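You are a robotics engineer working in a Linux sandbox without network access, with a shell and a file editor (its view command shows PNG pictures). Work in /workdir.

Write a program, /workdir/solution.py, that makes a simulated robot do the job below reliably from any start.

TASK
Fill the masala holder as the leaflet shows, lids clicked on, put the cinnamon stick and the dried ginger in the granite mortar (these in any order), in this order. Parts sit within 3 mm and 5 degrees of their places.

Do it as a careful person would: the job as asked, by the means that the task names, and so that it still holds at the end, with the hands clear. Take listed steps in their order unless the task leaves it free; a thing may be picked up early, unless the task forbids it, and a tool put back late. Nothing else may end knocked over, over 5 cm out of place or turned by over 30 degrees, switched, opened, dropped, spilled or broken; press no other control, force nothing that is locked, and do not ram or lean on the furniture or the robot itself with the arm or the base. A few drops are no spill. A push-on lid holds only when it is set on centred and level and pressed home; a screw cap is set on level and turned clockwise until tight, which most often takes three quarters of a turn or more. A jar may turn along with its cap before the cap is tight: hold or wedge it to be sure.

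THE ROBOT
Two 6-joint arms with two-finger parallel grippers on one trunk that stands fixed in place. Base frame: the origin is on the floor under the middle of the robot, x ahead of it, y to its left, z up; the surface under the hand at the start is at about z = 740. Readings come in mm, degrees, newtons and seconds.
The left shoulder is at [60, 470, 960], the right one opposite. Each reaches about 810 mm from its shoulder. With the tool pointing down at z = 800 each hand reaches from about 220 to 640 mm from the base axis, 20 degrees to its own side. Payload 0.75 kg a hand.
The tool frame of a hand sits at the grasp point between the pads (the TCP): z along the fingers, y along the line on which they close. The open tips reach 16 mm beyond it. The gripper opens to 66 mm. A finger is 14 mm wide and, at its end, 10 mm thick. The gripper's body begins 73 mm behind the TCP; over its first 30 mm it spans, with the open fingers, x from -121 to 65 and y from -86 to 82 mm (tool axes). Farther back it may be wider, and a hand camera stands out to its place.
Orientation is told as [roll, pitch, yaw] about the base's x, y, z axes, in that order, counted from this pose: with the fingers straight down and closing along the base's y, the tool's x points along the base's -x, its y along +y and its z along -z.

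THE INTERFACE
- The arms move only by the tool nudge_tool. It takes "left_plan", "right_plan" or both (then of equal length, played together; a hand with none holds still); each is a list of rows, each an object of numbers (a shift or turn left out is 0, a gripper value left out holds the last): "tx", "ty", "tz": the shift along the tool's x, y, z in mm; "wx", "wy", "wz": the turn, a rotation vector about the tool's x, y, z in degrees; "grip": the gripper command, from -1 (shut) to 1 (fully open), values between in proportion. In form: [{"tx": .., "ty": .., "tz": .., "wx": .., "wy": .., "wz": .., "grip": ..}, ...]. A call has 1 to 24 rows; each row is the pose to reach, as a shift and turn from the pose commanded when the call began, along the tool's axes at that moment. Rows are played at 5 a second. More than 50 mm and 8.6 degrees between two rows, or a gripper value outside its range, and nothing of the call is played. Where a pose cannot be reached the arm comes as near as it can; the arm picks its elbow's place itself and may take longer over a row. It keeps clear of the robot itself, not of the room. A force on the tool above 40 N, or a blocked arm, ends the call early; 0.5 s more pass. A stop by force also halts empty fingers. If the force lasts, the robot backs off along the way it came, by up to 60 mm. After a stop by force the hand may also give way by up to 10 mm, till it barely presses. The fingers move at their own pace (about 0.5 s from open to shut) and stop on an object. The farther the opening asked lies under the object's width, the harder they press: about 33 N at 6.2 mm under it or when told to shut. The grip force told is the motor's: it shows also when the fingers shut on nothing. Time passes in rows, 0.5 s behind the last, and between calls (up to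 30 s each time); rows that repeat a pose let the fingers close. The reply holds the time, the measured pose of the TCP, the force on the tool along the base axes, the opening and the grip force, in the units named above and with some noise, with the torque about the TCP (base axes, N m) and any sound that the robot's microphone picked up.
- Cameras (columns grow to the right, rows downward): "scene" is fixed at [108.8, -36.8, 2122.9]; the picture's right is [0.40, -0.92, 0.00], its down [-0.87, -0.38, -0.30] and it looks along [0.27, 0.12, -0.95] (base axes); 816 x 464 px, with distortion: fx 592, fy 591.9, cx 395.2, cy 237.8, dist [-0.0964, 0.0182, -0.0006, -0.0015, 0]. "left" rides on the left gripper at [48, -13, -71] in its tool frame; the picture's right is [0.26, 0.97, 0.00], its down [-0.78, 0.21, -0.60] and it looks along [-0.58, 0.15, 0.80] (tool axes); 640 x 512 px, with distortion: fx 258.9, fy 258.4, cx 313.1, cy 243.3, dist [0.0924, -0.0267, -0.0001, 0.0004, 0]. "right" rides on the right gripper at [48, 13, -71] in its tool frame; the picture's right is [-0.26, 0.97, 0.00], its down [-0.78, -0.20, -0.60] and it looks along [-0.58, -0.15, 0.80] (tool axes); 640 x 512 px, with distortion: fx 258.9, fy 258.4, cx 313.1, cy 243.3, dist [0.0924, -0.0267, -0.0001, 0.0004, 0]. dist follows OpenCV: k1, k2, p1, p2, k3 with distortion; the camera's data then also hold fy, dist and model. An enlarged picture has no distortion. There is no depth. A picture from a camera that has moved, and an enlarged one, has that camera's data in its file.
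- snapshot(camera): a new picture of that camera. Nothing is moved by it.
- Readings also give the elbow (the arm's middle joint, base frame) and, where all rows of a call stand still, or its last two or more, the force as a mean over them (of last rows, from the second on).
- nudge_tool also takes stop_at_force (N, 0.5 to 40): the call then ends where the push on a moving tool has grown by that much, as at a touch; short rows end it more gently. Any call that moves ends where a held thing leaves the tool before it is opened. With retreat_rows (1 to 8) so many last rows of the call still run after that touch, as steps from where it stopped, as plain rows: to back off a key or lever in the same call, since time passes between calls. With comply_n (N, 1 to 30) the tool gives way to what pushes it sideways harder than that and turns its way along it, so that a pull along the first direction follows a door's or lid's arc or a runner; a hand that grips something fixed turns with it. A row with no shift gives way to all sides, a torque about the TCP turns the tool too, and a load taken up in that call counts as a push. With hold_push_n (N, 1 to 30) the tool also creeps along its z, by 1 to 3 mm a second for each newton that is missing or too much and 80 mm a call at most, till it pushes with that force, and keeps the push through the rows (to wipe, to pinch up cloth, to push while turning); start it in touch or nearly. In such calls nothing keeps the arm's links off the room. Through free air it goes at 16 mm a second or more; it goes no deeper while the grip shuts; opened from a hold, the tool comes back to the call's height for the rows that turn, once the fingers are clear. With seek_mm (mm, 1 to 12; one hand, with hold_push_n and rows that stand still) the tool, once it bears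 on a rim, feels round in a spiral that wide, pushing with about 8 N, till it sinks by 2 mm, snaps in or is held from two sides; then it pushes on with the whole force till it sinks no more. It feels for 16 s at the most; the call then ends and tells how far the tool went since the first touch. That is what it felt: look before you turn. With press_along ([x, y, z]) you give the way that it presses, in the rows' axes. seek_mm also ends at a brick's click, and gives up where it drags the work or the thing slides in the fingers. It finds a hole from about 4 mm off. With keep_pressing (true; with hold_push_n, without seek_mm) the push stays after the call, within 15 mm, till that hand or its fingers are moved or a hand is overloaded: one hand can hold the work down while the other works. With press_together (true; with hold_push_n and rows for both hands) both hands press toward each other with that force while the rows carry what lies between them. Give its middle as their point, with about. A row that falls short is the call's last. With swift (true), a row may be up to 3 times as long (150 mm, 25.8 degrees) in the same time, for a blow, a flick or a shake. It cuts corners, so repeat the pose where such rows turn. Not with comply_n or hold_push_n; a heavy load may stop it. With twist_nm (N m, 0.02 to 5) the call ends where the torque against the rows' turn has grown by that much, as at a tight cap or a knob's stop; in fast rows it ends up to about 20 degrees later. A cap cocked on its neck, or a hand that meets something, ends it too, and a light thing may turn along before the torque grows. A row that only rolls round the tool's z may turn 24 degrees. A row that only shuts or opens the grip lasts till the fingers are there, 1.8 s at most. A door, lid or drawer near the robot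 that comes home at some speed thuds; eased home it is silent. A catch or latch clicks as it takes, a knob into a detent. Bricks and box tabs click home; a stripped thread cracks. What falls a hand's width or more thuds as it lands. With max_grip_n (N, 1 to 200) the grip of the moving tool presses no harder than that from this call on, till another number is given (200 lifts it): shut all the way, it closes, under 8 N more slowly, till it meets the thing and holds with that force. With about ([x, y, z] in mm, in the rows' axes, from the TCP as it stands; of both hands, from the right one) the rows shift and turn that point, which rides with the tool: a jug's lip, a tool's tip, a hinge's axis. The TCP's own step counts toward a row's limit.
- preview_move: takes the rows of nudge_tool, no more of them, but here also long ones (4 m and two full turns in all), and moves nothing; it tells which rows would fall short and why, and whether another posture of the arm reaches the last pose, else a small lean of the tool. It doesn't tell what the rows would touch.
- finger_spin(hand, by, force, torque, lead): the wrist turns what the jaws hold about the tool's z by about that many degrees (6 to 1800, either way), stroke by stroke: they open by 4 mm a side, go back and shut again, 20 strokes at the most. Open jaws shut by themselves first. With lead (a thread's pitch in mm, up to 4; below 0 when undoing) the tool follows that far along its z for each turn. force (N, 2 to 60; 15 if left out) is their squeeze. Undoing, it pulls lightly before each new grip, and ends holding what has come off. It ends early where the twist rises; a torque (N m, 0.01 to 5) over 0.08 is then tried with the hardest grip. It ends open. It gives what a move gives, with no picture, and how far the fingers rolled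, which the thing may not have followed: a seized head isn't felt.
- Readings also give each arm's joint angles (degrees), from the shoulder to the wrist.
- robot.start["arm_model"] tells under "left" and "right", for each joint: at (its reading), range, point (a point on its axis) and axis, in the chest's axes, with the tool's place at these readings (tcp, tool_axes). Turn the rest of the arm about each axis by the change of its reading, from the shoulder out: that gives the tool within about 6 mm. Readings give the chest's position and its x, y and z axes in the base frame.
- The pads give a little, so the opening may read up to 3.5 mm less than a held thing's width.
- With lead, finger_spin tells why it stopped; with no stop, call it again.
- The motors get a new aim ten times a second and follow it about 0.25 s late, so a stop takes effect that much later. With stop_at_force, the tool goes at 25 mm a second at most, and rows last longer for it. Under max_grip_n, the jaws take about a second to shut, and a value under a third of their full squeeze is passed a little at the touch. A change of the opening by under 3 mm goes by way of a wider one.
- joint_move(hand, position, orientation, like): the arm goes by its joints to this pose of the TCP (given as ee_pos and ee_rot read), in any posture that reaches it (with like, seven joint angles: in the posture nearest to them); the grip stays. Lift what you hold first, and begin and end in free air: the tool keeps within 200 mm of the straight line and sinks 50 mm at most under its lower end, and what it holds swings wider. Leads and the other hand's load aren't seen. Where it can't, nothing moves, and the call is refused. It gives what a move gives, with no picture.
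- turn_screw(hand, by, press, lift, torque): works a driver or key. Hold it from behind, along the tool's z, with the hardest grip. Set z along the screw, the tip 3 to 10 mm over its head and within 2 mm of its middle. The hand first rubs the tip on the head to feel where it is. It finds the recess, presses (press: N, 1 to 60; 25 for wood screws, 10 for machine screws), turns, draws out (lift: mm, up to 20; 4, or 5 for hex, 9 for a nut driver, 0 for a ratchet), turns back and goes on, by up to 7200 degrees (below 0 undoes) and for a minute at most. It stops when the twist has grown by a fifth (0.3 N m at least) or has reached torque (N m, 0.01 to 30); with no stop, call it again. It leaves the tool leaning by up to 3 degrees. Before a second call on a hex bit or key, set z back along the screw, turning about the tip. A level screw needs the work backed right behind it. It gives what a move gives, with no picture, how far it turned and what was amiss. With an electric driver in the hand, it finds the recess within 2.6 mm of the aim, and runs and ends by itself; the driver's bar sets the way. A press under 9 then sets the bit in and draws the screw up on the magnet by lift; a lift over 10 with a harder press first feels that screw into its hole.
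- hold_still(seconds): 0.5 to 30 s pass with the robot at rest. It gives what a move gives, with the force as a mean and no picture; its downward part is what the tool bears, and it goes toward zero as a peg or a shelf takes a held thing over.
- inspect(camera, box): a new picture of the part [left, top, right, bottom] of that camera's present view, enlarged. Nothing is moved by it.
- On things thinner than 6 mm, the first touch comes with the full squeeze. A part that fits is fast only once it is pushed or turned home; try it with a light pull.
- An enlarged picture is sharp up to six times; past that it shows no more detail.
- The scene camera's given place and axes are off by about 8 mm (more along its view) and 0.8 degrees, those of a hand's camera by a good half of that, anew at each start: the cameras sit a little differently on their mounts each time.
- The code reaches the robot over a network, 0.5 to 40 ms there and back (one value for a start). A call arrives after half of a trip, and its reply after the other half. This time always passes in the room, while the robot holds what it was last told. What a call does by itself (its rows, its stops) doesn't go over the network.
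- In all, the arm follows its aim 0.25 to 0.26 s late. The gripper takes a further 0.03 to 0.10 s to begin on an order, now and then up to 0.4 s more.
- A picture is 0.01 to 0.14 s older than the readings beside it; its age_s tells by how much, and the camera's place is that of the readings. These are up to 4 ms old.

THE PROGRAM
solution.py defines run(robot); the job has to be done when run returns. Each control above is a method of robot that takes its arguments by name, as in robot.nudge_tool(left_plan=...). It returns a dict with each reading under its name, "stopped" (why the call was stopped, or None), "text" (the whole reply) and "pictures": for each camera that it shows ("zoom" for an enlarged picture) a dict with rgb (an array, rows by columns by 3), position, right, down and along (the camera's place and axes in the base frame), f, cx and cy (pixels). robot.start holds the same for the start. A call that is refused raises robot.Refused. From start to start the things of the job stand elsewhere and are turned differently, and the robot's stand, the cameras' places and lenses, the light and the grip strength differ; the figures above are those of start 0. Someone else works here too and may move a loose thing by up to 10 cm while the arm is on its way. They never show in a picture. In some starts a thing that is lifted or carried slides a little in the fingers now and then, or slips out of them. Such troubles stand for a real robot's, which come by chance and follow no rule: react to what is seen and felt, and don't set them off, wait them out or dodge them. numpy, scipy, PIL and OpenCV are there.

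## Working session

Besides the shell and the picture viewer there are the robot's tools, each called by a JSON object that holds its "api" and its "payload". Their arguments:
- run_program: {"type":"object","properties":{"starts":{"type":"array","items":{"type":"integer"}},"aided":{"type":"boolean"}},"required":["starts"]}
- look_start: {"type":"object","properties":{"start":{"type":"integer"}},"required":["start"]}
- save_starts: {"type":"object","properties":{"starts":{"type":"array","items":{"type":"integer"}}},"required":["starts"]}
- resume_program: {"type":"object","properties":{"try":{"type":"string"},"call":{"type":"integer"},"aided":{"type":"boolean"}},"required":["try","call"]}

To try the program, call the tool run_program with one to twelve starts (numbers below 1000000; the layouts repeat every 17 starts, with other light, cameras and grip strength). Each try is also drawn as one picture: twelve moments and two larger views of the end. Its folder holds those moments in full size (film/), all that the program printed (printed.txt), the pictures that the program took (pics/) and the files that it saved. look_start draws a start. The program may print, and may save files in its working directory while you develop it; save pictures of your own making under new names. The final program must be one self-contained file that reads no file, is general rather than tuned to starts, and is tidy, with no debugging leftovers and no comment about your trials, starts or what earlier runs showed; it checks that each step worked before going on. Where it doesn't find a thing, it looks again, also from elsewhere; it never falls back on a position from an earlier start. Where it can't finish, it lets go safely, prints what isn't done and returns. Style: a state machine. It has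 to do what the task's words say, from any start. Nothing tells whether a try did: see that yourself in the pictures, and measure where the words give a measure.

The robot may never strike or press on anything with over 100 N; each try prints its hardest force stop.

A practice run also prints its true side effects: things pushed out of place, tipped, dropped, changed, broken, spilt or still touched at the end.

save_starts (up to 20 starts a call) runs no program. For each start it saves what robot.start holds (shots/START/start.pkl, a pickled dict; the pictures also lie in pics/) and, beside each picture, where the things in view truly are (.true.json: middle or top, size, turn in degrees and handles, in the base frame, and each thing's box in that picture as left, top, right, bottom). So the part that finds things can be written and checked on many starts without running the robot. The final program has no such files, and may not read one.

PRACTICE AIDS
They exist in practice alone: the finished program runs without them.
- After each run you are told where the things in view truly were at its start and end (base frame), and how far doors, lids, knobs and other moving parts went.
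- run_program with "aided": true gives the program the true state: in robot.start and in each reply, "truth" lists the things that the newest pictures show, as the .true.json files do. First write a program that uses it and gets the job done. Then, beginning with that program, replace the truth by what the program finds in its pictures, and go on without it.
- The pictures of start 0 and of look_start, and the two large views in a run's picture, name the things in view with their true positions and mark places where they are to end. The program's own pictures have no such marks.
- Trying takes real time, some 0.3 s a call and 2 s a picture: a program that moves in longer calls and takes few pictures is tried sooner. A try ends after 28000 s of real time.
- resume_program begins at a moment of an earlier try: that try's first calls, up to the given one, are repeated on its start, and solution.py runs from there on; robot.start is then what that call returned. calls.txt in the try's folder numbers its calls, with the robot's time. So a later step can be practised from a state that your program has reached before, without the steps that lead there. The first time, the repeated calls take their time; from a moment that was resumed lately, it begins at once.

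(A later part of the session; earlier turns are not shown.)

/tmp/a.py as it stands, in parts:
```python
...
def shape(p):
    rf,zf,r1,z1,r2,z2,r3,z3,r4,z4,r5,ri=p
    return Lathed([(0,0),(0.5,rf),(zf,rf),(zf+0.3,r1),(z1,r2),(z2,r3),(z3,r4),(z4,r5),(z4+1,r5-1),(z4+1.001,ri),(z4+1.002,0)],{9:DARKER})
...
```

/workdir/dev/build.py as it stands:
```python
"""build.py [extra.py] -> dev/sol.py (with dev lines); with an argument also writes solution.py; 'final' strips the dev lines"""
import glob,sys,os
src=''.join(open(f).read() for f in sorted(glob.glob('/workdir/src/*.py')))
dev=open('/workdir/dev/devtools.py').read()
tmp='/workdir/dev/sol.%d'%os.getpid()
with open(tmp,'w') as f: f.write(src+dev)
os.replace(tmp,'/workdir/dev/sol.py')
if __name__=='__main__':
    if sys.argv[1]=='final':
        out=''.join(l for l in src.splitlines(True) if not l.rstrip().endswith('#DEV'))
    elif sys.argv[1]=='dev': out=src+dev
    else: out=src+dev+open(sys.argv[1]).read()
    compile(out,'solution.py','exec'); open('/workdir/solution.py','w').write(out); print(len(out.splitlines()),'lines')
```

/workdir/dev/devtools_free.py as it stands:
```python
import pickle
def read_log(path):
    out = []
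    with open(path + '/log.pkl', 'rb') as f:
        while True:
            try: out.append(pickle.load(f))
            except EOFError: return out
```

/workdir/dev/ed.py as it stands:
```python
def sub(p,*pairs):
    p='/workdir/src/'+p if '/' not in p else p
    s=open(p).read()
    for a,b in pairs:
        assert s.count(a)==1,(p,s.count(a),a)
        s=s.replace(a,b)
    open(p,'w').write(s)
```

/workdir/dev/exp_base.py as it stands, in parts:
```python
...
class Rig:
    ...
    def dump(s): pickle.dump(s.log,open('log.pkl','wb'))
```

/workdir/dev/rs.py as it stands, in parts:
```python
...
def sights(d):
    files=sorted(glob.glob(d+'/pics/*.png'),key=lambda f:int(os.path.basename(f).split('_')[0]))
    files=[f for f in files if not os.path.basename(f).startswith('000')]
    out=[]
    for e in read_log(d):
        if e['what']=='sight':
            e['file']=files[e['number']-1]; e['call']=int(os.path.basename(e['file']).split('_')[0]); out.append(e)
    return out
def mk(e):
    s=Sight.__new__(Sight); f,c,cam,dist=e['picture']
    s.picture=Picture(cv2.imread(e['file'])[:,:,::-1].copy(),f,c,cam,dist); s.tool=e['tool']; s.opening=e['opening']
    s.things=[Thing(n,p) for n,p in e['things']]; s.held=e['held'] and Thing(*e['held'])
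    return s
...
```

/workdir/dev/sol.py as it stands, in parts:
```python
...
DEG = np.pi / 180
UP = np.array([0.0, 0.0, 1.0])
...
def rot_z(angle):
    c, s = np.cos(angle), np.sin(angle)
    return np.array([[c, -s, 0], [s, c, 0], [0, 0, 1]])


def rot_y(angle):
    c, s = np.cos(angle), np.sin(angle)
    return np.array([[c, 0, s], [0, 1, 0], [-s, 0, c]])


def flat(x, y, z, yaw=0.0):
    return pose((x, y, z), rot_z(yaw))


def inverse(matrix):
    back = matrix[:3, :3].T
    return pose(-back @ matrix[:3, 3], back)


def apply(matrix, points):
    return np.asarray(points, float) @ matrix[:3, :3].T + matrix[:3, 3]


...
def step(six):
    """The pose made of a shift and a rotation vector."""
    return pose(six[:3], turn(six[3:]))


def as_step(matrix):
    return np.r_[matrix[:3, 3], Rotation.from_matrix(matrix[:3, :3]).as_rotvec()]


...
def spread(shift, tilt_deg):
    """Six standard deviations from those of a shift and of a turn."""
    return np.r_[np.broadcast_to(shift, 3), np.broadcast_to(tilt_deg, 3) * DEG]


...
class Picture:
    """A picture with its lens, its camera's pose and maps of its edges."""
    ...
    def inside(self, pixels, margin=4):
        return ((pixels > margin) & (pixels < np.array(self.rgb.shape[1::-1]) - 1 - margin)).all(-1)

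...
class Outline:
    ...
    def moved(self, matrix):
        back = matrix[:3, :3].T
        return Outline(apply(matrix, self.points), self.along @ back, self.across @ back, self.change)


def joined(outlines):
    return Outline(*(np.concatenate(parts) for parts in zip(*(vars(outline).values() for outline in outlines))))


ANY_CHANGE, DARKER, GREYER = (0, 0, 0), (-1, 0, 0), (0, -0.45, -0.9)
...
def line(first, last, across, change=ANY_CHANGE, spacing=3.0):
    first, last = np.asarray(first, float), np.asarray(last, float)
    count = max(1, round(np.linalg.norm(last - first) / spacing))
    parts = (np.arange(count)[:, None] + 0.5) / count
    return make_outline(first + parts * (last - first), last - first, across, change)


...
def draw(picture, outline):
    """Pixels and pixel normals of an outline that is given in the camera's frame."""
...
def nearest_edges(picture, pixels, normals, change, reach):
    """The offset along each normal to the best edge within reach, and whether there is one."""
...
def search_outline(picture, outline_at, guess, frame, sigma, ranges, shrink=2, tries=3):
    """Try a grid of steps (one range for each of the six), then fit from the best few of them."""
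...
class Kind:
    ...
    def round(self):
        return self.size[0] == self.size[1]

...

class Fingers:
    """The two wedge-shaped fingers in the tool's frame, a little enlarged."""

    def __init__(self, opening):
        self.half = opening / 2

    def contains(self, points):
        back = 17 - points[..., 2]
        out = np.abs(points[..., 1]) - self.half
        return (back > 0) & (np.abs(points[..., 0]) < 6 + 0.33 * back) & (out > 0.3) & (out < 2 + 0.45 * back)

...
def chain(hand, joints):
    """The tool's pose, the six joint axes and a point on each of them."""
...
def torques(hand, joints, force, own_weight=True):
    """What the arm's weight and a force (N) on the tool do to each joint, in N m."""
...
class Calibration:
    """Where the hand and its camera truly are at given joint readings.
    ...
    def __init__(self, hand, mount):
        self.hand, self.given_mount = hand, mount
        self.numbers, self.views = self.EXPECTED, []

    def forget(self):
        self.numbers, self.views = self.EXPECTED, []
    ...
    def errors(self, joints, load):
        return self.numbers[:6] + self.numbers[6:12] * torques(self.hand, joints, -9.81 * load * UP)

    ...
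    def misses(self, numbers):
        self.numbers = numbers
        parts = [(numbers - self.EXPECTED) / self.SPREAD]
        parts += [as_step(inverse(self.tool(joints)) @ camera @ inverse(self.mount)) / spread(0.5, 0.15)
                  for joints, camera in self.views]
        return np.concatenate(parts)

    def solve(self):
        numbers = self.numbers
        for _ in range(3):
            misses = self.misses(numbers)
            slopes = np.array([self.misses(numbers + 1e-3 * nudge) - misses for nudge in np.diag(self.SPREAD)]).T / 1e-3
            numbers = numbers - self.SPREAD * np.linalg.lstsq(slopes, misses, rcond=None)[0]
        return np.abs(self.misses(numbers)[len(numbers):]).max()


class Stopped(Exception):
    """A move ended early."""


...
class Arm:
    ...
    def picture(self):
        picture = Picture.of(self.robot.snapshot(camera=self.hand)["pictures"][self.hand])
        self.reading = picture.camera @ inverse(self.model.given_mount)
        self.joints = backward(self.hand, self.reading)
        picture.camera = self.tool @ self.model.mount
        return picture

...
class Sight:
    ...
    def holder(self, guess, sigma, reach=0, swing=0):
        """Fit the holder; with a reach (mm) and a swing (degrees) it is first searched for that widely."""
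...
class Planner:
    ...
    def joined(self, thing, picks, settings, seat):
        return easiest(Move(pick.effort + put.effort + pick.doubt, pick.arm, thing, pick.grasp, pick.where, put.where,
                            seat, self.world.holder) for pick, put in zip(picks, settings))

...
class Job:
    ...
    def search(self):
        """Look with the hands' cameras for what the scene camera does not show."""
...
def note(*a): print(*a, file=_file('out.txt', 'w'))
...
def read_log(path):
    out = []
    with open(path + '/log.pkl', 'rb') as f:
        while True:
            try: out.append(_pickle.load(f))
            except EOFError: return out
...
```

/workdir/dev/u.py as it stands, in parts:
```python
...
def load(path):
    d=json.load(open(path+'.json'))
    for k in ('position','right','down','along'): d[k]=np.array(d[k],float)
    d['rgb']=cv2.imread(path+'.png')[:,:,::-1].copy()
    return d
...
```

View /tmp/m.png

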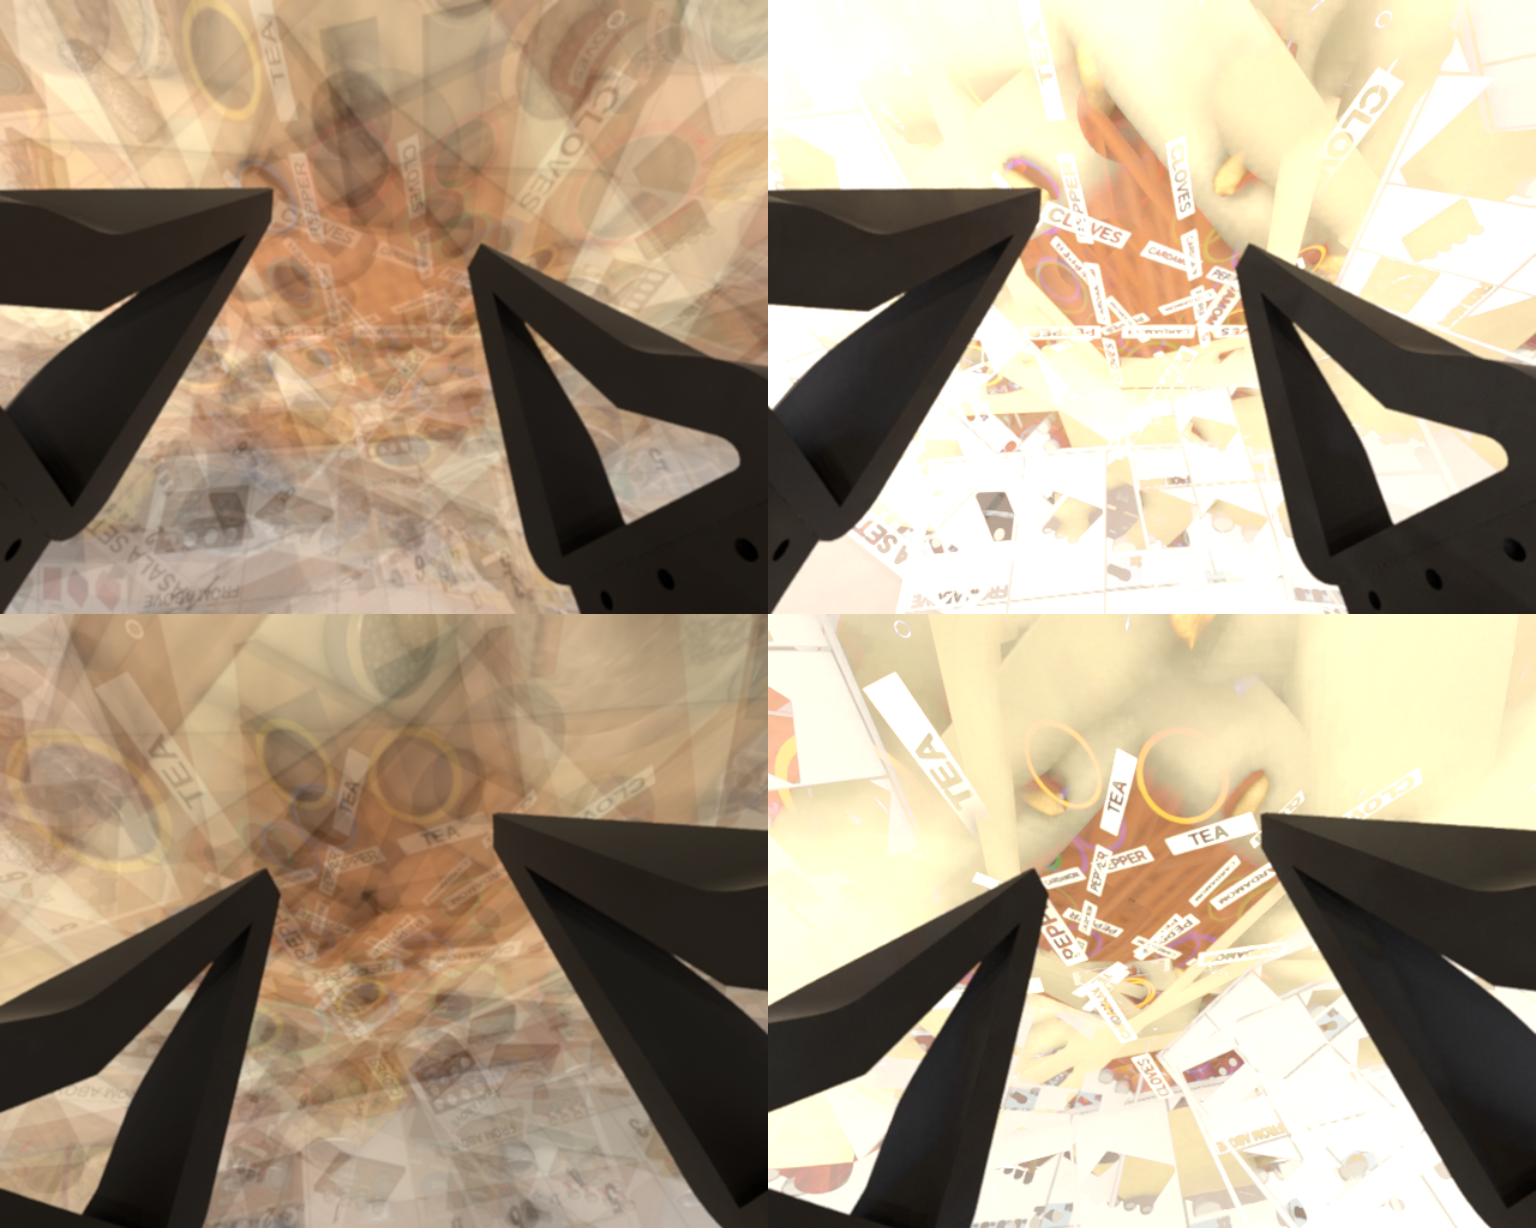

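```bash
cd /workdir; cat > dev/fingerfit.py <<'EOF'
import sys,pickle
from rs import *
from scipy.optimize import least_squares
F=pickle.load(open('/tmp/fingers.pkl','rb'))
def lines(g,half=33):
    a0,a1,zt,kb,t,kc,mc=g
    out=[]
    for s in (1,-1):
        near,far=np.array([a0,s*half,zt]),np.array([-a1,s*half,zt])
        out+=[(near,far),(far,far+np.array([-kb,0,-1])*50),(near+[0,s*t,0],near+[0,s*t,0]+np.array([kc,s*mc,-1])*40)]
    return out
def outline(g,half=33):
    parts=[]
    for i,(p,q) in enumerate(lines(g,half)):
        s=1 if i<3 else -1
        across=[(0,s,-1),(1,s,0),(-1,-0.0*s,-1)][i%3]
        e=(q-p)/np.linalg.norm(q-p)
        parts.append(line(p+e*1.2,q-e*1.2,across,DARKER,0.7 if i%3==0 else 2))
    return parts
g=np.array([4.5,4.5,16,0.3,0.5,0.3,0.45])
def pic(o,mount): f,c,_,dist=o['lens']; return Picture(o['mean'],f,c,mount,dist)
for o in F: o['fit']=o['mount'].copy()
for it,reach in enumerate((14,8,5,3,3)):
    obs=[]
    for o in F:
        P=pic(o,o['fit']); parts=outline(g); ids=np.concatenate([[i]*len(p.points) for i,p in enumerate(parts)])
        ol=joined(parts)
        if it==0:
            sh=np.arange(-9,9.1,1.5)
        seen=ol.moved(inverse(o['fit'])); px,n=draw(P,seen); off,con=nearest_edges(P,px,n,seen.change,reach)
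        ok=P.inside(px,12)&(con>0.1)
        e=(px+off[:,None]*n)[ok]
        K=np.array([[P.focal[0],0,P.centre[0]],[0,P.focal[1],P.centre[1]],[0,0,1]])
        u=cv2.undistortPointsIter(e[:,None].astype(np.float64),K,P.distortion,None,None,(3,50,1e-9))[:,0]
        obs.append((np.c_[u,np.ones(len(u))],ids[ok]))
    def res1(g,six,o,ob):
        M=o['first']@step(six); L=np.array(lines(g)); L=apply(inverse(M),L)
        nrm=np.cross(L[:,0],L[:,1]); nrm/=np.linalg.norm(nrm[:,:2],axis=1)[:,None]
        r=(ob[0]*nrm[ob[1]]).sum(1)*259
        return r
    def res(x):
        g=x[:7]; out=[[(g[2]-16)/0.05,(g[0]-g[1])/0.05]] if len(sys.argv)>1 else [[(g[2]-16)/5,(g[0]-g[1])/5]]
        for o,ob,six in zip(F,obs,x[7:].reshape(-1,6)):
            r=res1(g,six,o,ob)/(reach/3); r=np.sign(r)*np.sqrt(np.log1p(r*r))
            out+=[r*1.5,six/spread(4,0.4)]
        return np.concatenate(out)
    x0=np.r_[g,np.concatenate([as_step(inverse(o['first'])@o['fit']) for o in F])]
    from scipy.sparse import lil_matrix
    n=len(res(x0)); J=lil_matrix((n,len(x0))); J[:,:7]=1; r=2
    for k,ob in enumerate(obs): m=len(ob[1])+6; J[r:r+m,7+6*k:13+6*k]=1; r+=m
    x=least_squares(res,x0,jac_sparsity=J,x_scale='jac',max_nfev=25,tr_options=dict(atol=1e-10,btol=1e-10,maxiter=500)).x
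    g=x[:7]
    for o,six in zip(F,x[7:].reshape(-1,6)): o['fit']=o['first']@step(six); o['six']=six
    R=np.concatenate([res1(g,o['six'],o,ob) for o,ob in zip(F,obs)])
    print(it,g.round(3),'rms',np.sqrt((R**2).mean()).round(2),np.median(abs(R)).round(2),len(R))
for hand in ('left','right'):
    D=[]
    for o in F:
        if o['hand']==hand:
            d=apply(o['mount']@inverse(o['fit']),(0,0,16))-(0,0,16); g0=apply(o['first']@inverse(o['fit']),(0,0,16))-(0,0,16)
            D.append(np.r_[d,g0,as_step(o['mount']@inverse(o['fit']))[3:]/DEG]); print(o['run'][5:],hand,'tip seen by calibrated',d.round(1),'by given',g0.round(1),D[-1][6:].round(2))
    print('mean',np.mean(D,0).round(2),'\nstd',np.std(D,0).round(2))
pickle.dump((g,[(o['run'],o['hand'],o['fit']) for o in F]),open('/tmp/fingerfit.pkl','wb'))
EOF
time ./py dev/fingerfit.py
```

```text
0 [ 9.54  1.28 14.84  0.2  -2.22  0.22  0.37] rms 1.41 0.25 3564
1 [ 9.9   1.59 15.36  0.17 -3.84  0.24  0.31] rms 0.48 0.22 4050
2 [ 9.48  1.69 15.46  0.17 -2.73  0.25  0.28] rms 0.34 0.16 3933
3 [ 8.82  1.82 15.55  0.17 -0.86  0.26  0.26] rms 0.25 0.12 4008
4 [ 8.91  1.8  15.56  0.17 -1.1   0.26  0.26] rms 0.23 0.12 4032
013_start4 left tip seen by calibrated [-0.  -1.3 -0.4] by given [ 0.9 -5.4  4. ] [-0.78  0.3  -0.67]
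013_start9 left tip seen by calibrated [ 0.  -1.7  0.1] by given [-0.8 -0.2  0.3] [-1.36 -0.03 -0.28]
015_start3 left tip seen by calibrated [-0.4 -1.9 -1.8] by given [-1.  -5.6  3.6] [-0.95  0.25  0.38]
015_start8 left tip seen by calibrated [-0.4 -0.7  0.2] by given [  8.1   0.9 -10.4] [-1.68  0.79 -0.24]
016_start1 left tip seen by calibrated [-0.3 -1.2 -0.6] by given [-2.4  4.9  2.4] [-1.88 -0.29 -0.33]
016_start10 left tip seen by calibrated [-0.6 -0.5  3.4] by given [-3.  -0.2  3.9] [-1.37 -0.33 -0.29]
016_start11 left tip seen by calibrated [ 0.4 -1.6  1.2] by given [-2.8  0.4  3.6] [-1.66 -0.24 -0.48]
016_start13 left tip seen by calibrated [-0.2 -0.5  1.5] by given [-6.9 -1.5  2.8] [-1.52 -0.44 -0.19]
016_start3 left tip seen by calibrated [-0.5 -1.8 -1.7] by given [-1.  -5.6  3.6] [-0.97  0.22  0.39]
016_start8 left tip seen by calibrated [-0.4 -0.8  0.3] by given [  8.1   0.9 -10.4] [-1.7   0.79 -0.26]
017_start3 left tip seen by calibrated [-0.4 -2.1 -1.5] by given [-1.  -5.6  3.6] [-0.96  0.25  0.38]
017_start30 left tip seen by calibrated [ 0.6 -0.2 -1.1] by given [ 0.3 -1.8 -1.3] [-1.28  0.01 -0.04]
017_start34 left tip seen by calibrated [-0.  -1.1  1.2] by given [ 9.8 -1.9 -4.5] [-1.42  0.99 -0.46]
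017_start36 left tip seen by calibrated [-0.  -1.5  0.9] by given [-2.3  0.5  1.5] [-1.24 -0.21 -0.07]
017_start39 left tip seen by calibrated [ 0.1 -1.6  1.1] by given [ 3.4 -7.2 -4.6] [-0.74  0.32  0.15]
017_start40 left tip seen by calibrated [ 0.2 -1.2 -0.4] by given [-1.2 -5.4  2.8] [-0.76 -0.19 -0.07]
017_start41 left tip seen by calibrated [-0.  -2.6 -1.1] by given [-4.9 -2.4  2.9] [-1.36 -0.53 -0.08]
017_start46 left tip seen by calibrated [-0.4 -0.8 -1.2] by given [ 2.  -0.9  5. ] [-1.21  0.49 -0.15]
mean [-0.13 -1.29 -0.    0.28 -2.    0.49 -1.27  0.12 -0.13] 
std [0.31 0.62 1.34 4.39 3.1  4.68 0.34 0.43 0.29]
013_start4 right tip seen by calibrated [-0.1  0.6  0.8] by given [ 3.7 -3.8  3.3] [1.78 0.48 0.66]
013_start9 right tip seen by calibrated [0.1 0.3 1. ] by given [-1.4 -2.8  3.6] [ 1.78 -0.3   0.19]
015_start3 right tip seen by calibrated [0.2 2.3 1.2] by given [-4.6  1.2 -4.1] [ 1.4  -0.89  0.47]
015_start8 right tip seen by calibrated [ 0.1 -0.5  1.7] by given [ 0.9 -4.  -2.8] [ 1.99 -0.22  0.27]
016_start1 right tip seen by calibrated [-0.2  1.2  3.2] by given [ 1.4 -7.7 -3.1] [ 2.41 -0.04  0.55]
016_start10 right tip seen by calibrated [ 0.3 -1.2 -1.4] by given [ 4.1  2.3 -3. ] [1.09 0.59 0.61]
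016_start11 right tip seen by calibrated [-0.9  3.   0.7] by given [1.8 0.1 4. ] [1.47 0.49 0.01]
016_start13 right tip seen by calibrated [-0.   1.   0.9] by given [-4.9 -4.7  4.2] [ 1.95 -0.7   0.31]
016_start3 right tip seen by calibrated [0.2 2.3 1.5] by given [-4.6  1.2 -4.1] [ 1.39 -0.9   0.46]
016_start8 right tip seen by calibrated [ 0.1 -0.5  1.7] by given [ 0.9 -4.  -2.8] [ 2.01 -0.22  0.27]
017_start3 right tip seen by calibrated [0.2 2.4 1.3] by given [-4.6  1.2 -4.1] [ 1.42 -0.89  0.46]
017_start30 right tip seen by calibrated [-1.3  1.   1.1] by given [-1.5 -0.8 -3.8] [ 1.58 -0.29  0.44]
017_start34 right tip seen by calibrated [0.2 3.3 1.6] by given [ 7.3  0.6 -0.4] [1.57 0.64 0.14]
017_start36 right tip seen by calibrated [-0.2 -0.4  2.1] by given [-1.6  3.3  5. ] [ 0.78 -0.34  0.92]
017_start39 right tip seen by calibrated [-0.2  4.   1.9] by given [ 9.8  3.9 -4.8] [1.07 0.94 0.22]
017_start40 right tip seen by calibrated [-0.5  1.5  0.9] by given [-4.1 -0.4  2. ] [ 1.64 -0.47  0.5 ]
017_start41 right tip seen by calibrated [-1.   4.7  3.7] by given [ 0.9  1.7 -5.8] [1.56 0.   0.59]
017_start46 right tip seen by calibrated [-1.1  1.8  1.6] by given [ 2.7  1.3 -3.6] [1.06 0.23 0.64]
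mean [-0.21  1.49  1.41  0.34 -0.62 -1.12  1.55 -0.1   0.43] 
std [0.51 1.59 1.02 4.1  3.08 3.59 0.39 0.55 0.22]
real	0m8.586s
user	0m6.264s
sys	0m0.522s
```

```bash
cd /workdir; ./py - <<'EOF'
s=open('dev/fingerfit.py').read()
s=s.replace("a0,a1,zt,kb,t,kc,mc=g","a0,a1,zt,kb,t,kc,mc,mb,y0,y1=g")
s=s.replace("near,far=np.array([a0,s*half,zt]),np.array([-a1,s*half,zt])","near,far=np.array([a0,s*(half+y0),zt]),np.array([-a1,s*(half+y1),zt])")
s=s.replace("far+np.array([-kb,0,-1])*50","far+np.array([-kb,s*mb,-1])*50")
s=s.replace("g=np.array([4.5,4.5,16,0.3,0.5,0.3,0.45])","g=np.array([8.9,1.8,15.6,0.17,-1,0.26,0.26,0,0,0]); N=len(g)")
s=s.replace("x[:7]","x[:N]").replace("x[7:]","x[N:]").replace("J[:,:7]","J[:,:N]").replace("7+6*k:13+6*k","N+6*k:N+6+6*k")
s=s.replace("o['first']@step(six)","step(six)@o['mount']").replace("as_step(inverse(o['first'])@o['fit'])","as_step(o['fit']@inverse(o['mount']))")
s=s.replace("six/spread(4,0.4)","six/spread((0.7,2,1.5),0.15)")
s=s.replace("[[(g[2]-16)/5,(g[0]-g[1])/5]]","[[(g[2]-16)/0.3,g[4]/0.01]]")
s=s.replace("; print(o['run'][5:]","; 0 and print(o['run'][5:]")
open('dev/fingerfit.py','w').write(s)
EOF
time ./py dev/fingerfit.py
```

```text
0 [ 8.38  1.97 16.14  0.35  0.    0.17  0.52  0.09  0.17  0.05] rms 0.6 0.15 3858
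1 [ 8.41  1.91 16.16  0.35  0.    0.19  0.47  0.09  0.18  0.02] rms 0.22 0.1 4170
2 [ 8.41  1.91 16.16  0.34  0.    0.19  0.46  0.09  0.18  0.02] rms 0.16 0.08 4101
3 [ 8.4   1.9  16.16  0.34  0.    0.2   0.45  0.09  0.18  0.02] rms 0.13 0.07 4101
4 [ 8.4   1.9  16.16  0.34  0.    0.2   0.45  0.09  0.18  0.02] rms 0.13 0.07 4103
mean [ 0.   -1.04 -0.49  0.41 -1.75  0.   -0.05  0.01  0.19] 
std [0.32 0.65 1.27 4.45 3.15 4.84 0.07 0.04 0.21]
mean [ 0.    1.2   0.72  0.55 -0.91 -1.82  0.02 -0.02 -0.04] 
std [0.51 1.59 0.95 4.13 3.11 3.71 0.1  0.05 0.22]
real	0m5.063s
user	0m4.805s
sys	0m0.501s
```

```bash
cd /workdir; cat > /tmp/e1.py <<'EOF'
from ed import sub
sub('40_arm.py',
('''        self.numbers, self.views = self.EXPECTED, []

    def forget''','''        self.numbers, self.views, self.seen_mount = self.EXPECTED, [], None

    def forget'''),
('''                  for joints, camera in self.views]
        return np.concatenate(parts)
''','''                  for joints, camera in self.views]
        if self.seen_mount is not None:
            parts.append(as_step(self.mount @ inverse(self.seen_mount)) / spread(0.3, 0.3))
        return np.concatenate(parts)

    def see_fingers(self, pictures):
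        """Tell the camera's seat from the open fingers, which alone stay sharp in the mean of its pictures."""
        lens = pictures[0]
        mean = Picture(np.mean([each.rgb for each in pictures], 0), lens.focal, lens.centre, self.given_mount, lens.distortion)
        ranges = [np.arange(-14, 15, 2)] * 3 + [[0]] * 3
        fit = search_outline(mean, FINGERS_OUTLINE.moved, np.eye(4), np.eye(4), spread(6, 0.45), ranges, 4, 4)
        note('    fingers', as_step(fit.pose) / spread(1, 1), 'support %.2f %d' % (fit.support, fit.count))  #DEV
        if fit.support > 0.75:
            self.seen_mount = inverse(fit.pose) @ self.given_mount
'''))
sub('20_things.py',
('''class Fingers:
''','''def fingers_outline():
    """The silhouette of the open fingers for the hand's camera, in the tool's frame."""
    edges = []
    for side in (1, -1):
        near, far = np.array([8.4, 33.2 * side, 16.2]), np.array([-1.9, 33.0 * side, 16.2])
        edges += [line(near, far, (0, side, -1), DARKER, 1), line(far, far + (-17, 4.5 * side, -50), (1, side, 0), DARKER, 2),
                  line(near, near + (8, 18 * side, -40), (-1, 0, -1), DARKER, 2)]
    return joined(edges)


FINGERS_OUTLINE = fingers_outline()


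class Fingers:
'''))
EOF
./py /tmp/e1.py; cat > dev/t_cal.py <<'EOF'
import sys,pickle,re
from rs import *
import sol
sol.note=lambda *a: None
g,ref=pickle.load(open('/tmp/fingerfit.pkl','rb')); ref={(r,h):m for r,h,m in ref}
data=[]
for d in sorted(glob.glob('runs/01[3-7]_start*')):
    try: S=sights(d)
    except Exception: continue
    m=re.search(r'holder \[ *([-\d.]+) +([-\d.]+) *\] ([-\d.]+)',open(d+'/out.txt').read())
    H=flat(float(m[1]),float(m[2]),766,float(m[3])*DEG)
    for hand in ('left','right'):
        if (d,hand) not in ref: continue
        E=[e for e in S[:16] if e['hand']==hand and e['opening']>65 and e['held'] is None][:7]
        given=inverse(E[0]['tool'])@E[0]['picture'][2]
        views=[]; pics=[]
        for k,e in enumerate(E):
            s=mk(e); pics.append(s.picture)
            fit=s.holder(H,*((spread(15,3),21,2) if k else (spread(25,5),50,6))); fit=s.holder(fit.pose,spread(15,3))
            if fit.support>0.5: views.append((e['joints'],H@inverse(fit.pose)@s.picture.camera))
        errs=[]
        for n in (1,2,7):
            c=Calibration(hand,given); c.see_fingers(pics[:n])
            errs.append(None if c.seen_mount is None else (as_step(c.seen_mount@inverse(ref[d,hand]))/spread(1,1)))
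        print(d[5:],hand,*['none' if e is None else '%.1f/%.2f'%(np.linalg.norm(e[:3]),np.linalg.norm(e[3:])) for e in errs],errs[-1][:3].round(1))
        data.append((d,hand,given,views,c.seen_mount))
pickle.dump(data,open('/tmp/cal.pkl','wb'))
EOF
time ./py dev/t_cal.py
```

```text
Traceback (most recent call last):
  File "/workdir/dev/t_cal.py", line 11, in <module>
    H=flat(float(m[1]),float(m[2]),766,float(m[3])*DEG)
                 ~^^^
TypeError: 'NoneType' object is not subscriptable

real	0m0.530s
user	0m0.660s
sys	0m0.068s
```

```bash
cd /workdir; head -c 600 runs/013_start4/out.txt; sed -i "s/^    H=flat(float(m\[1\])/    if not m: continue\n    H=flat(float(m[1])/" dev/t_cal.py; time ./py dev/t_cal.py
```

```text
   0.0 wake
  13.0 survey
    [('mortar', [384.0, -175.0, 746.0], 0), ('cardamom', [347.0, 337.0, 746.0], 0), ('tea', [553.0, 357.0, 746.0], 0), ('clove', [349.0, 471.0, 746.0], 0), ('pepper', [307.0, 208.0, 746.0], 0), ('lid', [546.0, 526.0, 742.0], 5), ('lid', [428.0, 475.0, 746.0], 0), ('lid', [625.0, 277.0, 745.0], 9), ('lid', [630.0, 188.0, 745.0], 8), ('pestle', [542.0, -216.0, 746.0], 0), ('scoop', [321.0, -273.0, 746.0], 0), ('cinnamon', [463.0, -138.0, 746.0], 0), ('ginger', [281.0, -34.0, 746.0], 0)]
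  13.0 calibrate
    view left [-49.  30.  83.   3.  70.   0.] off [ -1.65  -7.8  -1015_start3 left 0.3/0.45 0.3/0.46 0.2/0.46 [ 0.  -0.1  0.2]
015_start3 right 0.2/0.15 0.2/0.16 0.2/0.18 [0.1 0.  0.1]
015_start8 left 0.1/0.25 0.1/0.25 0.1/0.27 [ 0.1 -0.   0.1]
015_start8 right 0.2/0.07 0.2/0.08 0.2/0.12 [0.1 0.  0.1]
016_start1 left 0.2/0.28 0.2/0.25 0.2/0.25 [ 0.1 -0.1  0.2]
016_start1 right 0.1/0.14 0.2/0.12 0.2/0.21 [0.1 0.  0.1]
016_start10 left 0.2/0.17 0.1/0.22 0.1/0.21 [ 0.1 -0.   0.1]
016_start10 right 0.1/0.39 0.2/0.37 0.1/0.36 [ 0.  -0.   0.1]
016_start11 left 0.1/0.30 0.2/0.29 0.1/0.30 [0.1 0.  0.1]
016_start11 right 0.2/0.31 0.3/0.30 0.2/0.33 [0.  0.1 0.2]
016_start13 left 0.1/0.46 0.2/0.47 0.1/0.44 [ 0.  -0.   0.1]
016_start13 right 0.2/0.14 0.2/0.16 0.2/0.14 [0.1 0.  0.2]
016_start3 left 0.3/0.44 0.3/0.45 0.2/0.44 [ 0.  -0.1  0.2]
016_start3 right 0.2/0.19 0.2/0.18 0.2/0.20 [0.1 0.  0.1]
016_start8 left 0.1/0.25 0.1/0.24 0.1/0.26 [ 0.1 -0.   0.1]
016_start8 right 0.2/0.13 0.2/0.10 0.2/0.12 [0.1 0.  0.2]
017_start3 left 0.3/0.45 0.3/0.46 0.2/0.47 [ 0.  -0.1  0.2]
017_start3 right 0.1/0.16 0.1/0.17 0.2/0.19 [0.1 0.  0.1]
017_start30 left 0.2/0.29 0.2/0.29 0.2/0.29 [ 0.1 -0.   0.2]
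017_start30 right 0.2/0.17 0.1/0.18 0.1/0.18 [0.1 0.  0.1]
017_start34 left 0.1/0.22 0.1/0.24 0.1/0.23 [0.1 0.  0.1]
017_start34 right 0.2/0.16 0.2/0.18 0.2/0.16 [0.1 0.  0.2]
017_start36 left 0.2/0.39 0.2/0.38 0.2/0.39 [ 0.  -0.1  0.2]
017_start36 right 0.2/0.15 0.2/0.19 0.1/0.18 [ 0.1 -0.   0.1]
017_start39 left 0.2/0.31 0.1/0.31 0.1/0.31 [ 0.1 -0.   0.1]
017_start39 right 0.2/0.20 0.2/0.21 0.2/0.21 [0.1 0.  0.1]
017_start40 left 0.2/0.27 0.2/0.22 0.2/0.24 [ 0.1 -0.   0.1]
017_start40 right 0.1/0.14 0.2/0.18 0.1/0.18 [0.1 0.  0.1]
017_start41 left 0.2/0.26 0.2/0.23 0.2/0.25 [ 0.1 -0.   0.1]
017_start41 right 0.1/0.26 0.1/0.26 0.1/0.27 [ 0.1 -0.   0.1]
017_start46 left 0.2/0.38 0.2/0.39 0.2/0.37 [ 0.  -0.   0.2]
017_start46 right 0.2/0.28 0.1/0.26 0.1/0.29 [0.1 0.  0.1]
real	0m44.845s
user	0m39.206s
sys	0m5.335s
```

```bash
cd /workdir; cat > /tmp/c2.py <<'EOF'
import pickle,build
from sol import *
import sol
from scipy.optimize import least_squares
data=pickle.load(open('/tmp/cal.pkl','rb'))
seen=set(); D=[]
for x in data:
    k=(x[0].split('start')[1],x[1])
    if k not in seen: seen.add(k); D.append(x)
for d,hand,given,views,sm in D:
    out=[]
    for m in (None,sm):
        c=Calibration(hand,given); c.views=views; c.seen_mount=m; w=c.solve(); r=c.misses(c.numbers)
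        v=r[21:21+6*len(views)].reshape(-1,6)*[.5,.5,.5,.15,.15,.15]
        out.append('worst %.1f chi %.0f rms %s base %s'%(w,r@r,np.sqrt((v**2).mean(0)).round(2),c.numbers[12:15].round(0)))
    print(d[5:],hand[0],*out,'flex',(c.numbers[7:11]/DEG).round(2))
EOF
./py /tmp/c2.py
```

```text
015_start3 l worst 4.9 chi 135 rms [0.68 0.82 1.57 0.08 0.22 0.14] base [7. 9. 1.] worst 5.0 chi 162 rms [0.65 0.84 1.69 0.09 0.24 0.14] base [5. 7. 4.] flex [0.03 0.01 0.59 0.61]
015_start3 r worst 2.0 chi 38 rms [0.32 0.55 0.7  0.04 0.12 0.1 ] base [-3. -1.  1.] worst 3.3 chi 60 rms [0.37 0.56 0.88 0.05 0.13 0.09] base [-5.  1.  2.] flex [0.02 0.02 0.47 0.49]
015_start8 l worst 3.3 chi 56 rms [0.32 0.29 0.79 0.07 0.23 0.11] base [-9.  7.  2.] worst 3.4 chi 59 rms [0.26 0.3  0.82 0.08 0.23 0.11] base [-9.  7.  3.] flex [0.05 0.03 0.15 0.69]
015_start8 r worst 1.2 chi 26 rms [0.29 0.34 0.4  0.1  0.06 0.07] base [-1.  8.  2.] worst 1.3 chi 31 rms [0.35 0.4  0.35 0.11 0.09 0.07] base [0. 7. 1.] flex [0.01 0.05 0.28 0.48]
016_start1 l worst 3.9 chi 86 rms [0.57 0.75 1.15 0.18 0.16 0.07] base [ 4. 10.  1.] worst 4.2 chi 94 rms [0.48 0.81 1.22 0.17 0.16 0.06] base [3. 9. 2.] flex [0.05 0.02 0.28 0.69]
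016_start1 r worst 3.6 chi 102 rms [0.63 0.99 1.07 0.18 0.16 0.07] base [-4.  1.  3.] worst 4.2 chi 113 rms [0.66 0.99 1.15 0.19 0.19 0.07] base [-5.  2.  1.] flex [0.02 0.03 0.55 0.31]
016_start10 l worst 1.9 chi 24 rms [0.31 0.13 0.59 0.05 0.12 0.06] base [-4. -2. -1.] worst 2.1 chi 32 rms [0.41 0.21 0.62 0.07 0.11 0.06] base [-4. -3. -3.] flex [-0.    0.04  0.28  0.44]
016_start10 r worst 2.2 chi 47 rms [0.34 0.47 0.72 0.13 0.17 0.05] base [-5.  1.  0.] worst 2.6 chi 65 rms [0.4  0.55 0.81 0.14 0.19 0.05] base [-4. -1.  2.] flex [0.03 0.06 0.38 0.49]
016_start11 l worst 4.2 chi 68 rms [0.2  0.57 1.04 0.13 0.21 0.1 ] base [-0. -2.  2.] worst 4.3 chi 82 rms [0.26 0.58 1.11 0.13 0.22 0.09] base [-2. -4.  2.] flex [0.03 0.02 0.41 0.62]
016_start11 r worst 4.6 chi 166 rms [0.96 0.82 1.61 0.25 0.23 0.17] base [ 3. -9.  1.] worst 5.3 chi 211 rms [0.85 0.93 1.81 0.23 0.27 0.16] base [-1. -6.  1.] flex [0.01 0.02 0.37 0.55]
016_start13 l worst 2.4 chi 47 rms [0.2  0.56 0.55 0.07 0.19 0.1 ] base [-9. -1.  4.] worst 2.5 chi 51 rms [0.24 0.57 0.57 0.08 0.2  0.1 ] base [-9. -2.  3.] flex [0.05 0.03 0.25 0.7 ]
016_start13 r worst 3.4 chi 87 rms [0.85 0.7  1.   0.1  0.17 0.11] base [14. -2.  2.] worst 3.5 chi 90 rms [0.84 0.67 1.06 0.09 0.18 0.11] base [13. -1.  3.] flex [0.03 0.03 0.43 0.3 ]
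017_start30 l worst 4.1 chi 61 rms [0.31 0.6  0.96 0.17 0.14 0.12] base [-13.   4.   0.] worst 4.3 chi 69 rms [0.46 0.54 0.99 0.16 0.15 0.12] base [-13.   5.   2.] flex [0.05 0.02 0.43 0.53]
017_start30 r worst 2.1 chi 39 rms [0.51 0.53 0.68 0.04 0.11 0.05] base [6. 5. 1.] worst 2.4 chi 48 rms [0.58 0.5  0.76 0.04 0.12 0.05] base [5. 7. 0.] flex [0.03 0.04 0.28 0.38]
017_start34 l worst 2.0 chi 32 rms [0.27 0.44 0.51 0.1  0.13 0.07] base [-6.  4.  3.] worst 2.1 chi 37 rms [0.28 0.47 0.55 0.1  0.14 0.06] base [-7.  4.  3.] flex [0.03 0.03 0.4  0.47]
017_start34 r worst 2.0 chi 46 rms [0.58 0.41 0.72 0.07 0.12 0.09] base [18. -3.  2.] worst 4.2 chi 92 rms [0.71 0.55 0.95 0.12 0.18 0.1 ] base [12.  1.  2.] flex [0.01 0.01 0.32 0.31]
017_start36 l worst 3.3 chi 101 rms [0.63 0.96 1.07 0.19 0.16 0.08] base [-2. 10.  4.] worst 3.7 chi 110 rms [0.64 0.89 1.12 0.19 0.19 0.08] base [-3.  9.  4.] flex [ 0.03 -0.01  0.4   0.19]
017_start36 r worst 2.5 chi 38 rms [0.29 0.33 0.68 0.11 0.11 0.08] base [-4. 10.  2.] worst 2.4 chi 45 rms [0.37 0.43 0.65 0.12 0.12 0.08] base [-3. 10.  1.] flex [0.02 0.04 0.4  0.45]
017_start39 l worst 3.1 chi 51 rms [0.31 0.57 0.74 0.11 0.18 0.06] base [2. 6. 3.] worst 3.2 chi 64 rms [0.33 0.59 0.83 0.11 0.18 0.05] base [0. 5. 3.] flex [0.02 0.02 0.37 0.62]
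017_start39 r worst 3.0 chi 66 rms [0.66 0.53 0.95 0.08 0.14 0.06] base [16. -5.  1.] worst 5.1 chi 131 rms [0.81 0.63 1.23 0.13 0.21 0.07] base [9. 0. 1.] flex [ 0.02 -0.01  0.39  0.23]
017_start40 l worst 2.8 chi 54 rms [0.5  0.64 0.77 0.14 0.16 0.05] base [4. 2. 1.] worst 3.0 chi 61 rms [0.42 0.69 0.84 0.13 0.17 0.05] base [3. 1. 1.] flex [0.04 0.02 0.25 0.6 ]
017_start40 r worst 2.8 chi 50 rms [0.33 0.46 0.74 0.12 0.12 0.08] base [ 5. -0.  2.] worst 2.5 chi 58 rms [0.38 0.55 0.74 0.14 0.11 0.07] base [3. 1. 2.] flex [0.01 0.03 0.32 0.38]
017_start41 l worst 3.3 chi 76 rms [0.6  0.57 1.05 0.21 0.13 0.1 ] base [11. -1.  1.] worst 3.9 chi 106 rms [0.56 0.69 1.25 0.19 0.16 0.1 ] base [ 7. -3.  3.] flex [0.01 0.01 0.33 0.44]
017_start41 r worst 4.0 chi 150 rms [0.53 1.23 1.19 0.25 0.24 0.14] base [ 10. -16.   4.] worst 7.7 chi 279 rms [0.64 1.35 1.59 0.24 0.37 0.14] base [  5. -12.   2.] flex [ 0.06 -0.02  0.38  0.46]
017_start46 l worst 3.6 chi 62 rms [0.38 0.71 0.86 0.1  0.16 0.12] base [-2.  3.  3.] worst 3.8 chi 69 rms [0.41 0.7  0.89 0.09 0.17 0.12] base [-3.  3.  4.] flex [0.04 0.04 0.51 0.7 ]
017_start46 r worst 3.8 chi 103 rms [0.61 0.83 1.17 0.19 0.21 0.14] base [-0. -4.  2.] worst 3.9 chi 120 rms [0.7  0.71 1.31 0.18 0.23 0.15] base [-2. -2.  1.] flex [0.01 0.02 0.48 0.5 ]
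```

```bash
cd /workdir; cat > /tmp/c3.py <<'EOF'
import pickle,build
from sol import *
import sol
from devtools_free import read_log
data=pickle.load(open('/tmp/cal.pkl','rb'))
seen=set(); D=[]
for x in data:
    k=(x[0].split('start')[1],x[1])
    if k not in seen: seen.add(k); D.append(x)
# linearised: residual r (n,6) and jacobians for groups of terms
def dirs(d,hand,views):
    L=[e for e in read_log(d) if e['what']=='move' and e['hand']==hand]
    out=[]
    for j,_ in views:
        e=min(L,key=lambda e:np.abs(e['joints']-j).max()); out.append((e['command']-e['joints']))
    return out
P=[]
for d,hand,given,views,sm in D:
    c=Calibration(hand,given); c.views=views; c.seen_mount=sm; c.solve(); n0=c.numbers.copy(); M=c.mount
    lags=dirs(d,hand,views)
    rows=[]
    for (j,cam),lag in zip(views,lags):
        T=c.tool(j); r=as_step(inverse(T)@cam@inverse(M))
        tool,axes,points=chain(hand,j+c.errors(j,0)); R=tool[:3,:3]
        Jq=np.array([np.r_[R.T@np.cross(a,tool[:3,3]-p),R.T@a] for a,p in zip(axes,points)]).T
        tq=torques(hand,j,np.zeros(3))
        sh=lambda v: np.r_[R.T@v,0,0,0]
        rot=lambda a,p: np.r_[R.T@np.cross(a,tool[:3,3]-p),R.T@a]
        Hc=cam[:3,3]+cam[:3,2]*(766-cam[2,3])/cam[2,2]
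        base=rot_z(j[0]); ua=base@rot_y(j[1]); fa=base@rot_y(j[1]+j[2])
        G=dict(off=Jq,flex=Jq*tq,base=np.array([sh(v) for v in np.eye(3)]).T,
          mount=np.eye(6),gain=Jq*j,sin=np.c_[Jq*np.sin(j),Jq*np.cos(j)],sin2=np.c_[Jq*np.sin(2*j),Jq*np.cos(2*j)],lag=Jq*lag/DEG,
          tilt=np.array([rot(np.eye(3)[k],points[0]) for k in (0,1)]).T,
          links=np.array([sh(ua[:,2]),sh(ua[:,0]),sh(fa[:,2]),sh(fa[:,0]),sh(base[:,1]),sh(base[:,0]),sh(R[:,2]),sh(R[:,1]),sh(R[:,0])]).T,
          scale=sh(cam[:3,3]-Hc)[:,None]/100,
          skew=np.array([rot(base[:,0],points[0]),rot(ua[:,2],points[2]),rot(ua[:,0],points[2]),rot(fa[:,0],points[2])]).T,
          sag=np.array([sh(UP)*tq[1],rot(base[:,1],tool[:3,3])*tq[1],rot(np.cross(UP,R[:,2]),tool[:3,3])]).T)
        r=r+Jq@(n0[:6])+G['flex']@(n0[6:12]-c.EXPECTED[6:12])+G['base']@n0[12:15]
        rows.append((r,G))
    P.append((d,hand,rows))
SIG=dict(off=2*DEG,flex=np.array([1e-4,0.05,0.05,0.3,0.3,1e-4])*DEG,base=np.array([15,15,2]),mount=spread(0.3,0.3))
W=np.tile(1/spread(0.5,0.15),1)
def evaluate(extra={},shared={}):
    S={**SIG,**extra}; tot=0; blocks=[]
    for d,hand,rows in P:
        A=np.vstack([np.hstack([G[k]*S[k] for k in S])*W[:,None] for r,G in rows]); y=np.concatenate([r*W for r,G in rows])
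        B=np.vstack([np.hstack([G[k]*shared[k] for k in shared])*W[:,None] for r,G in rows]) if shared else np.zeros((len(y),0))
        C=np.eye(len(y))+A@A.T; blocks.append((y,B,np.linalg.inv(C),np.linalg.slogdet(C)[1]))
    m=blocks[0][1].shape[1]; th=np.linalg.solve(np.eye(m)+sum(B.T@Ci@B for y,B,Ci,_ in blocks),sum(B.T@Ci@y for y,B,Ci,_ in blocks)) if m else np.zeros(0)
    loo=[]
    for y,B,Ci,ld in blocks:
        y=y-B@th; tot+=y@Ci@y+ld; a=Ci@y
        for k in range(0,len(y),6): loo.append(np.linalg.solve(Ci[k:k+6,k:k+6],a[k:k+6])/W/spread(1,1))
    return 'nll %.0f loo %s'%(tot,np.sqrt((np.array(loo)**2).mean(0)).round(2)),th
T=dict(gain=0.01,sin=0.5*DEG,sin2=0.3*DEG,lag=0.2*DEG,tilt=0.5*DEG,links=2,scale=0.5,skew=0.4*DEG,flex=0.2*DEG,sag=np.array([.5,.1*DEG,.5*DEG]))
if __name__=='__main__':
  print('plain',evaluate()[0])
  for k,s in T.items():
    print('own   ',k,evaluate({k:s})[0])
    t,th=evaluate({},{k:s}); print('shared',k,t,(th*s/(DEG if np.max(s)<0.05 and k!='gain' else 1)).round(3))
EOF
./py /tmp/c3.py
```

```text
plain nll 3775 loo [0.81 1.01 1.43 0.21 0.26 0.13]
own    gain nll 3921 loo [0.82 1.07 1.42 0.23 0.25 0.16]
shared gain nll 3635 loo [0.77 1.03 1.32 0.2  0.24 0.15] [-0.01  0.01  0.01 -0.    0.01 -0.  ]
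own    sin nll 3971 loo [0.81 1.07 1.49 0.25 0.26 0.24]
shared sin nll 3640 loo [0.78 1.01 1.32 0.21 0.25 0.16] [-0.28  0.68  0.03 -0.03  0.59 -0.12  0.08  0.42 -0.45 -0.21  0.06 -0.05]
own    sin2 nll 3972 loo [0.84 1.21 1.6  0.29 0.27 0.21]
shared sin2 nll 3702 loo [0.84 1.02 1.34 0.21 0.26 0.14] [-0.07  0.38 -0.2   0.07  0.15  0.05  0.02 -0.04 -0.   -0.07 -0.16 -0.02]
own    lag nll 3776 loo [0.9  1.35 1.9  0.29 0.26 0.14]
shared lag nll 3720 loo [0.81 1.02 1.34 0.21 0.26 0.13] [-0.02 -0.03 -0.03 -0.01 -0.05 -0.1 ]
own    tilt nll 3165 loo [0.67 0.87 0.99 0.2  0.24 0.13]
shared tilt nll 3321 loo [0.68 0.92 1.08 0.2  0.24 0.15] [0.06 0.5 ]
own    links nll 3829 loo [0.94 1.2  1.44 0.21 0.26 0.12]
shared links nll 3516 loo [0.73 1.04 1.24 0.2  0.26 0.11] [  2.04   2.24   4.3   -3.27   0.34 -10.62  -0.75   0.2    0.3 ]
own    scale nll 3803 loo [0.85 1.02 1.44 0.21 0.26 0.13]
shared scale nll 3772 loo [0.82 1.01 1.42 0.21 0.26 0.13] [0.06]
own    skew nll 3820 loo [0.86 0.94 1.46 0.21 0.24 0.14]
shared skew nll 3759 loo [0.81 1.01 1.43 0.2  0.26 0.13] [0.01 0.1  0.02 0.09]
own    flex nll 3790 loo [0.79 1.03 1.41 0.2  0.26 0.14]
shared flex nll 3648 loo [0.73 1.04 1.32 0.22 0.26 0.13] [ 0.   -0.01 -0.44 -0.24 -0.14 -0.22]
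own    sag nll 3822 loo [0.78 1.02 1.49 0.22 0.26 0.14]
shared sag nll 3696 loo [0.72 1.03 1.41 0.2  0.25 0.12] [ 0.53 -0.    0.  ]
```

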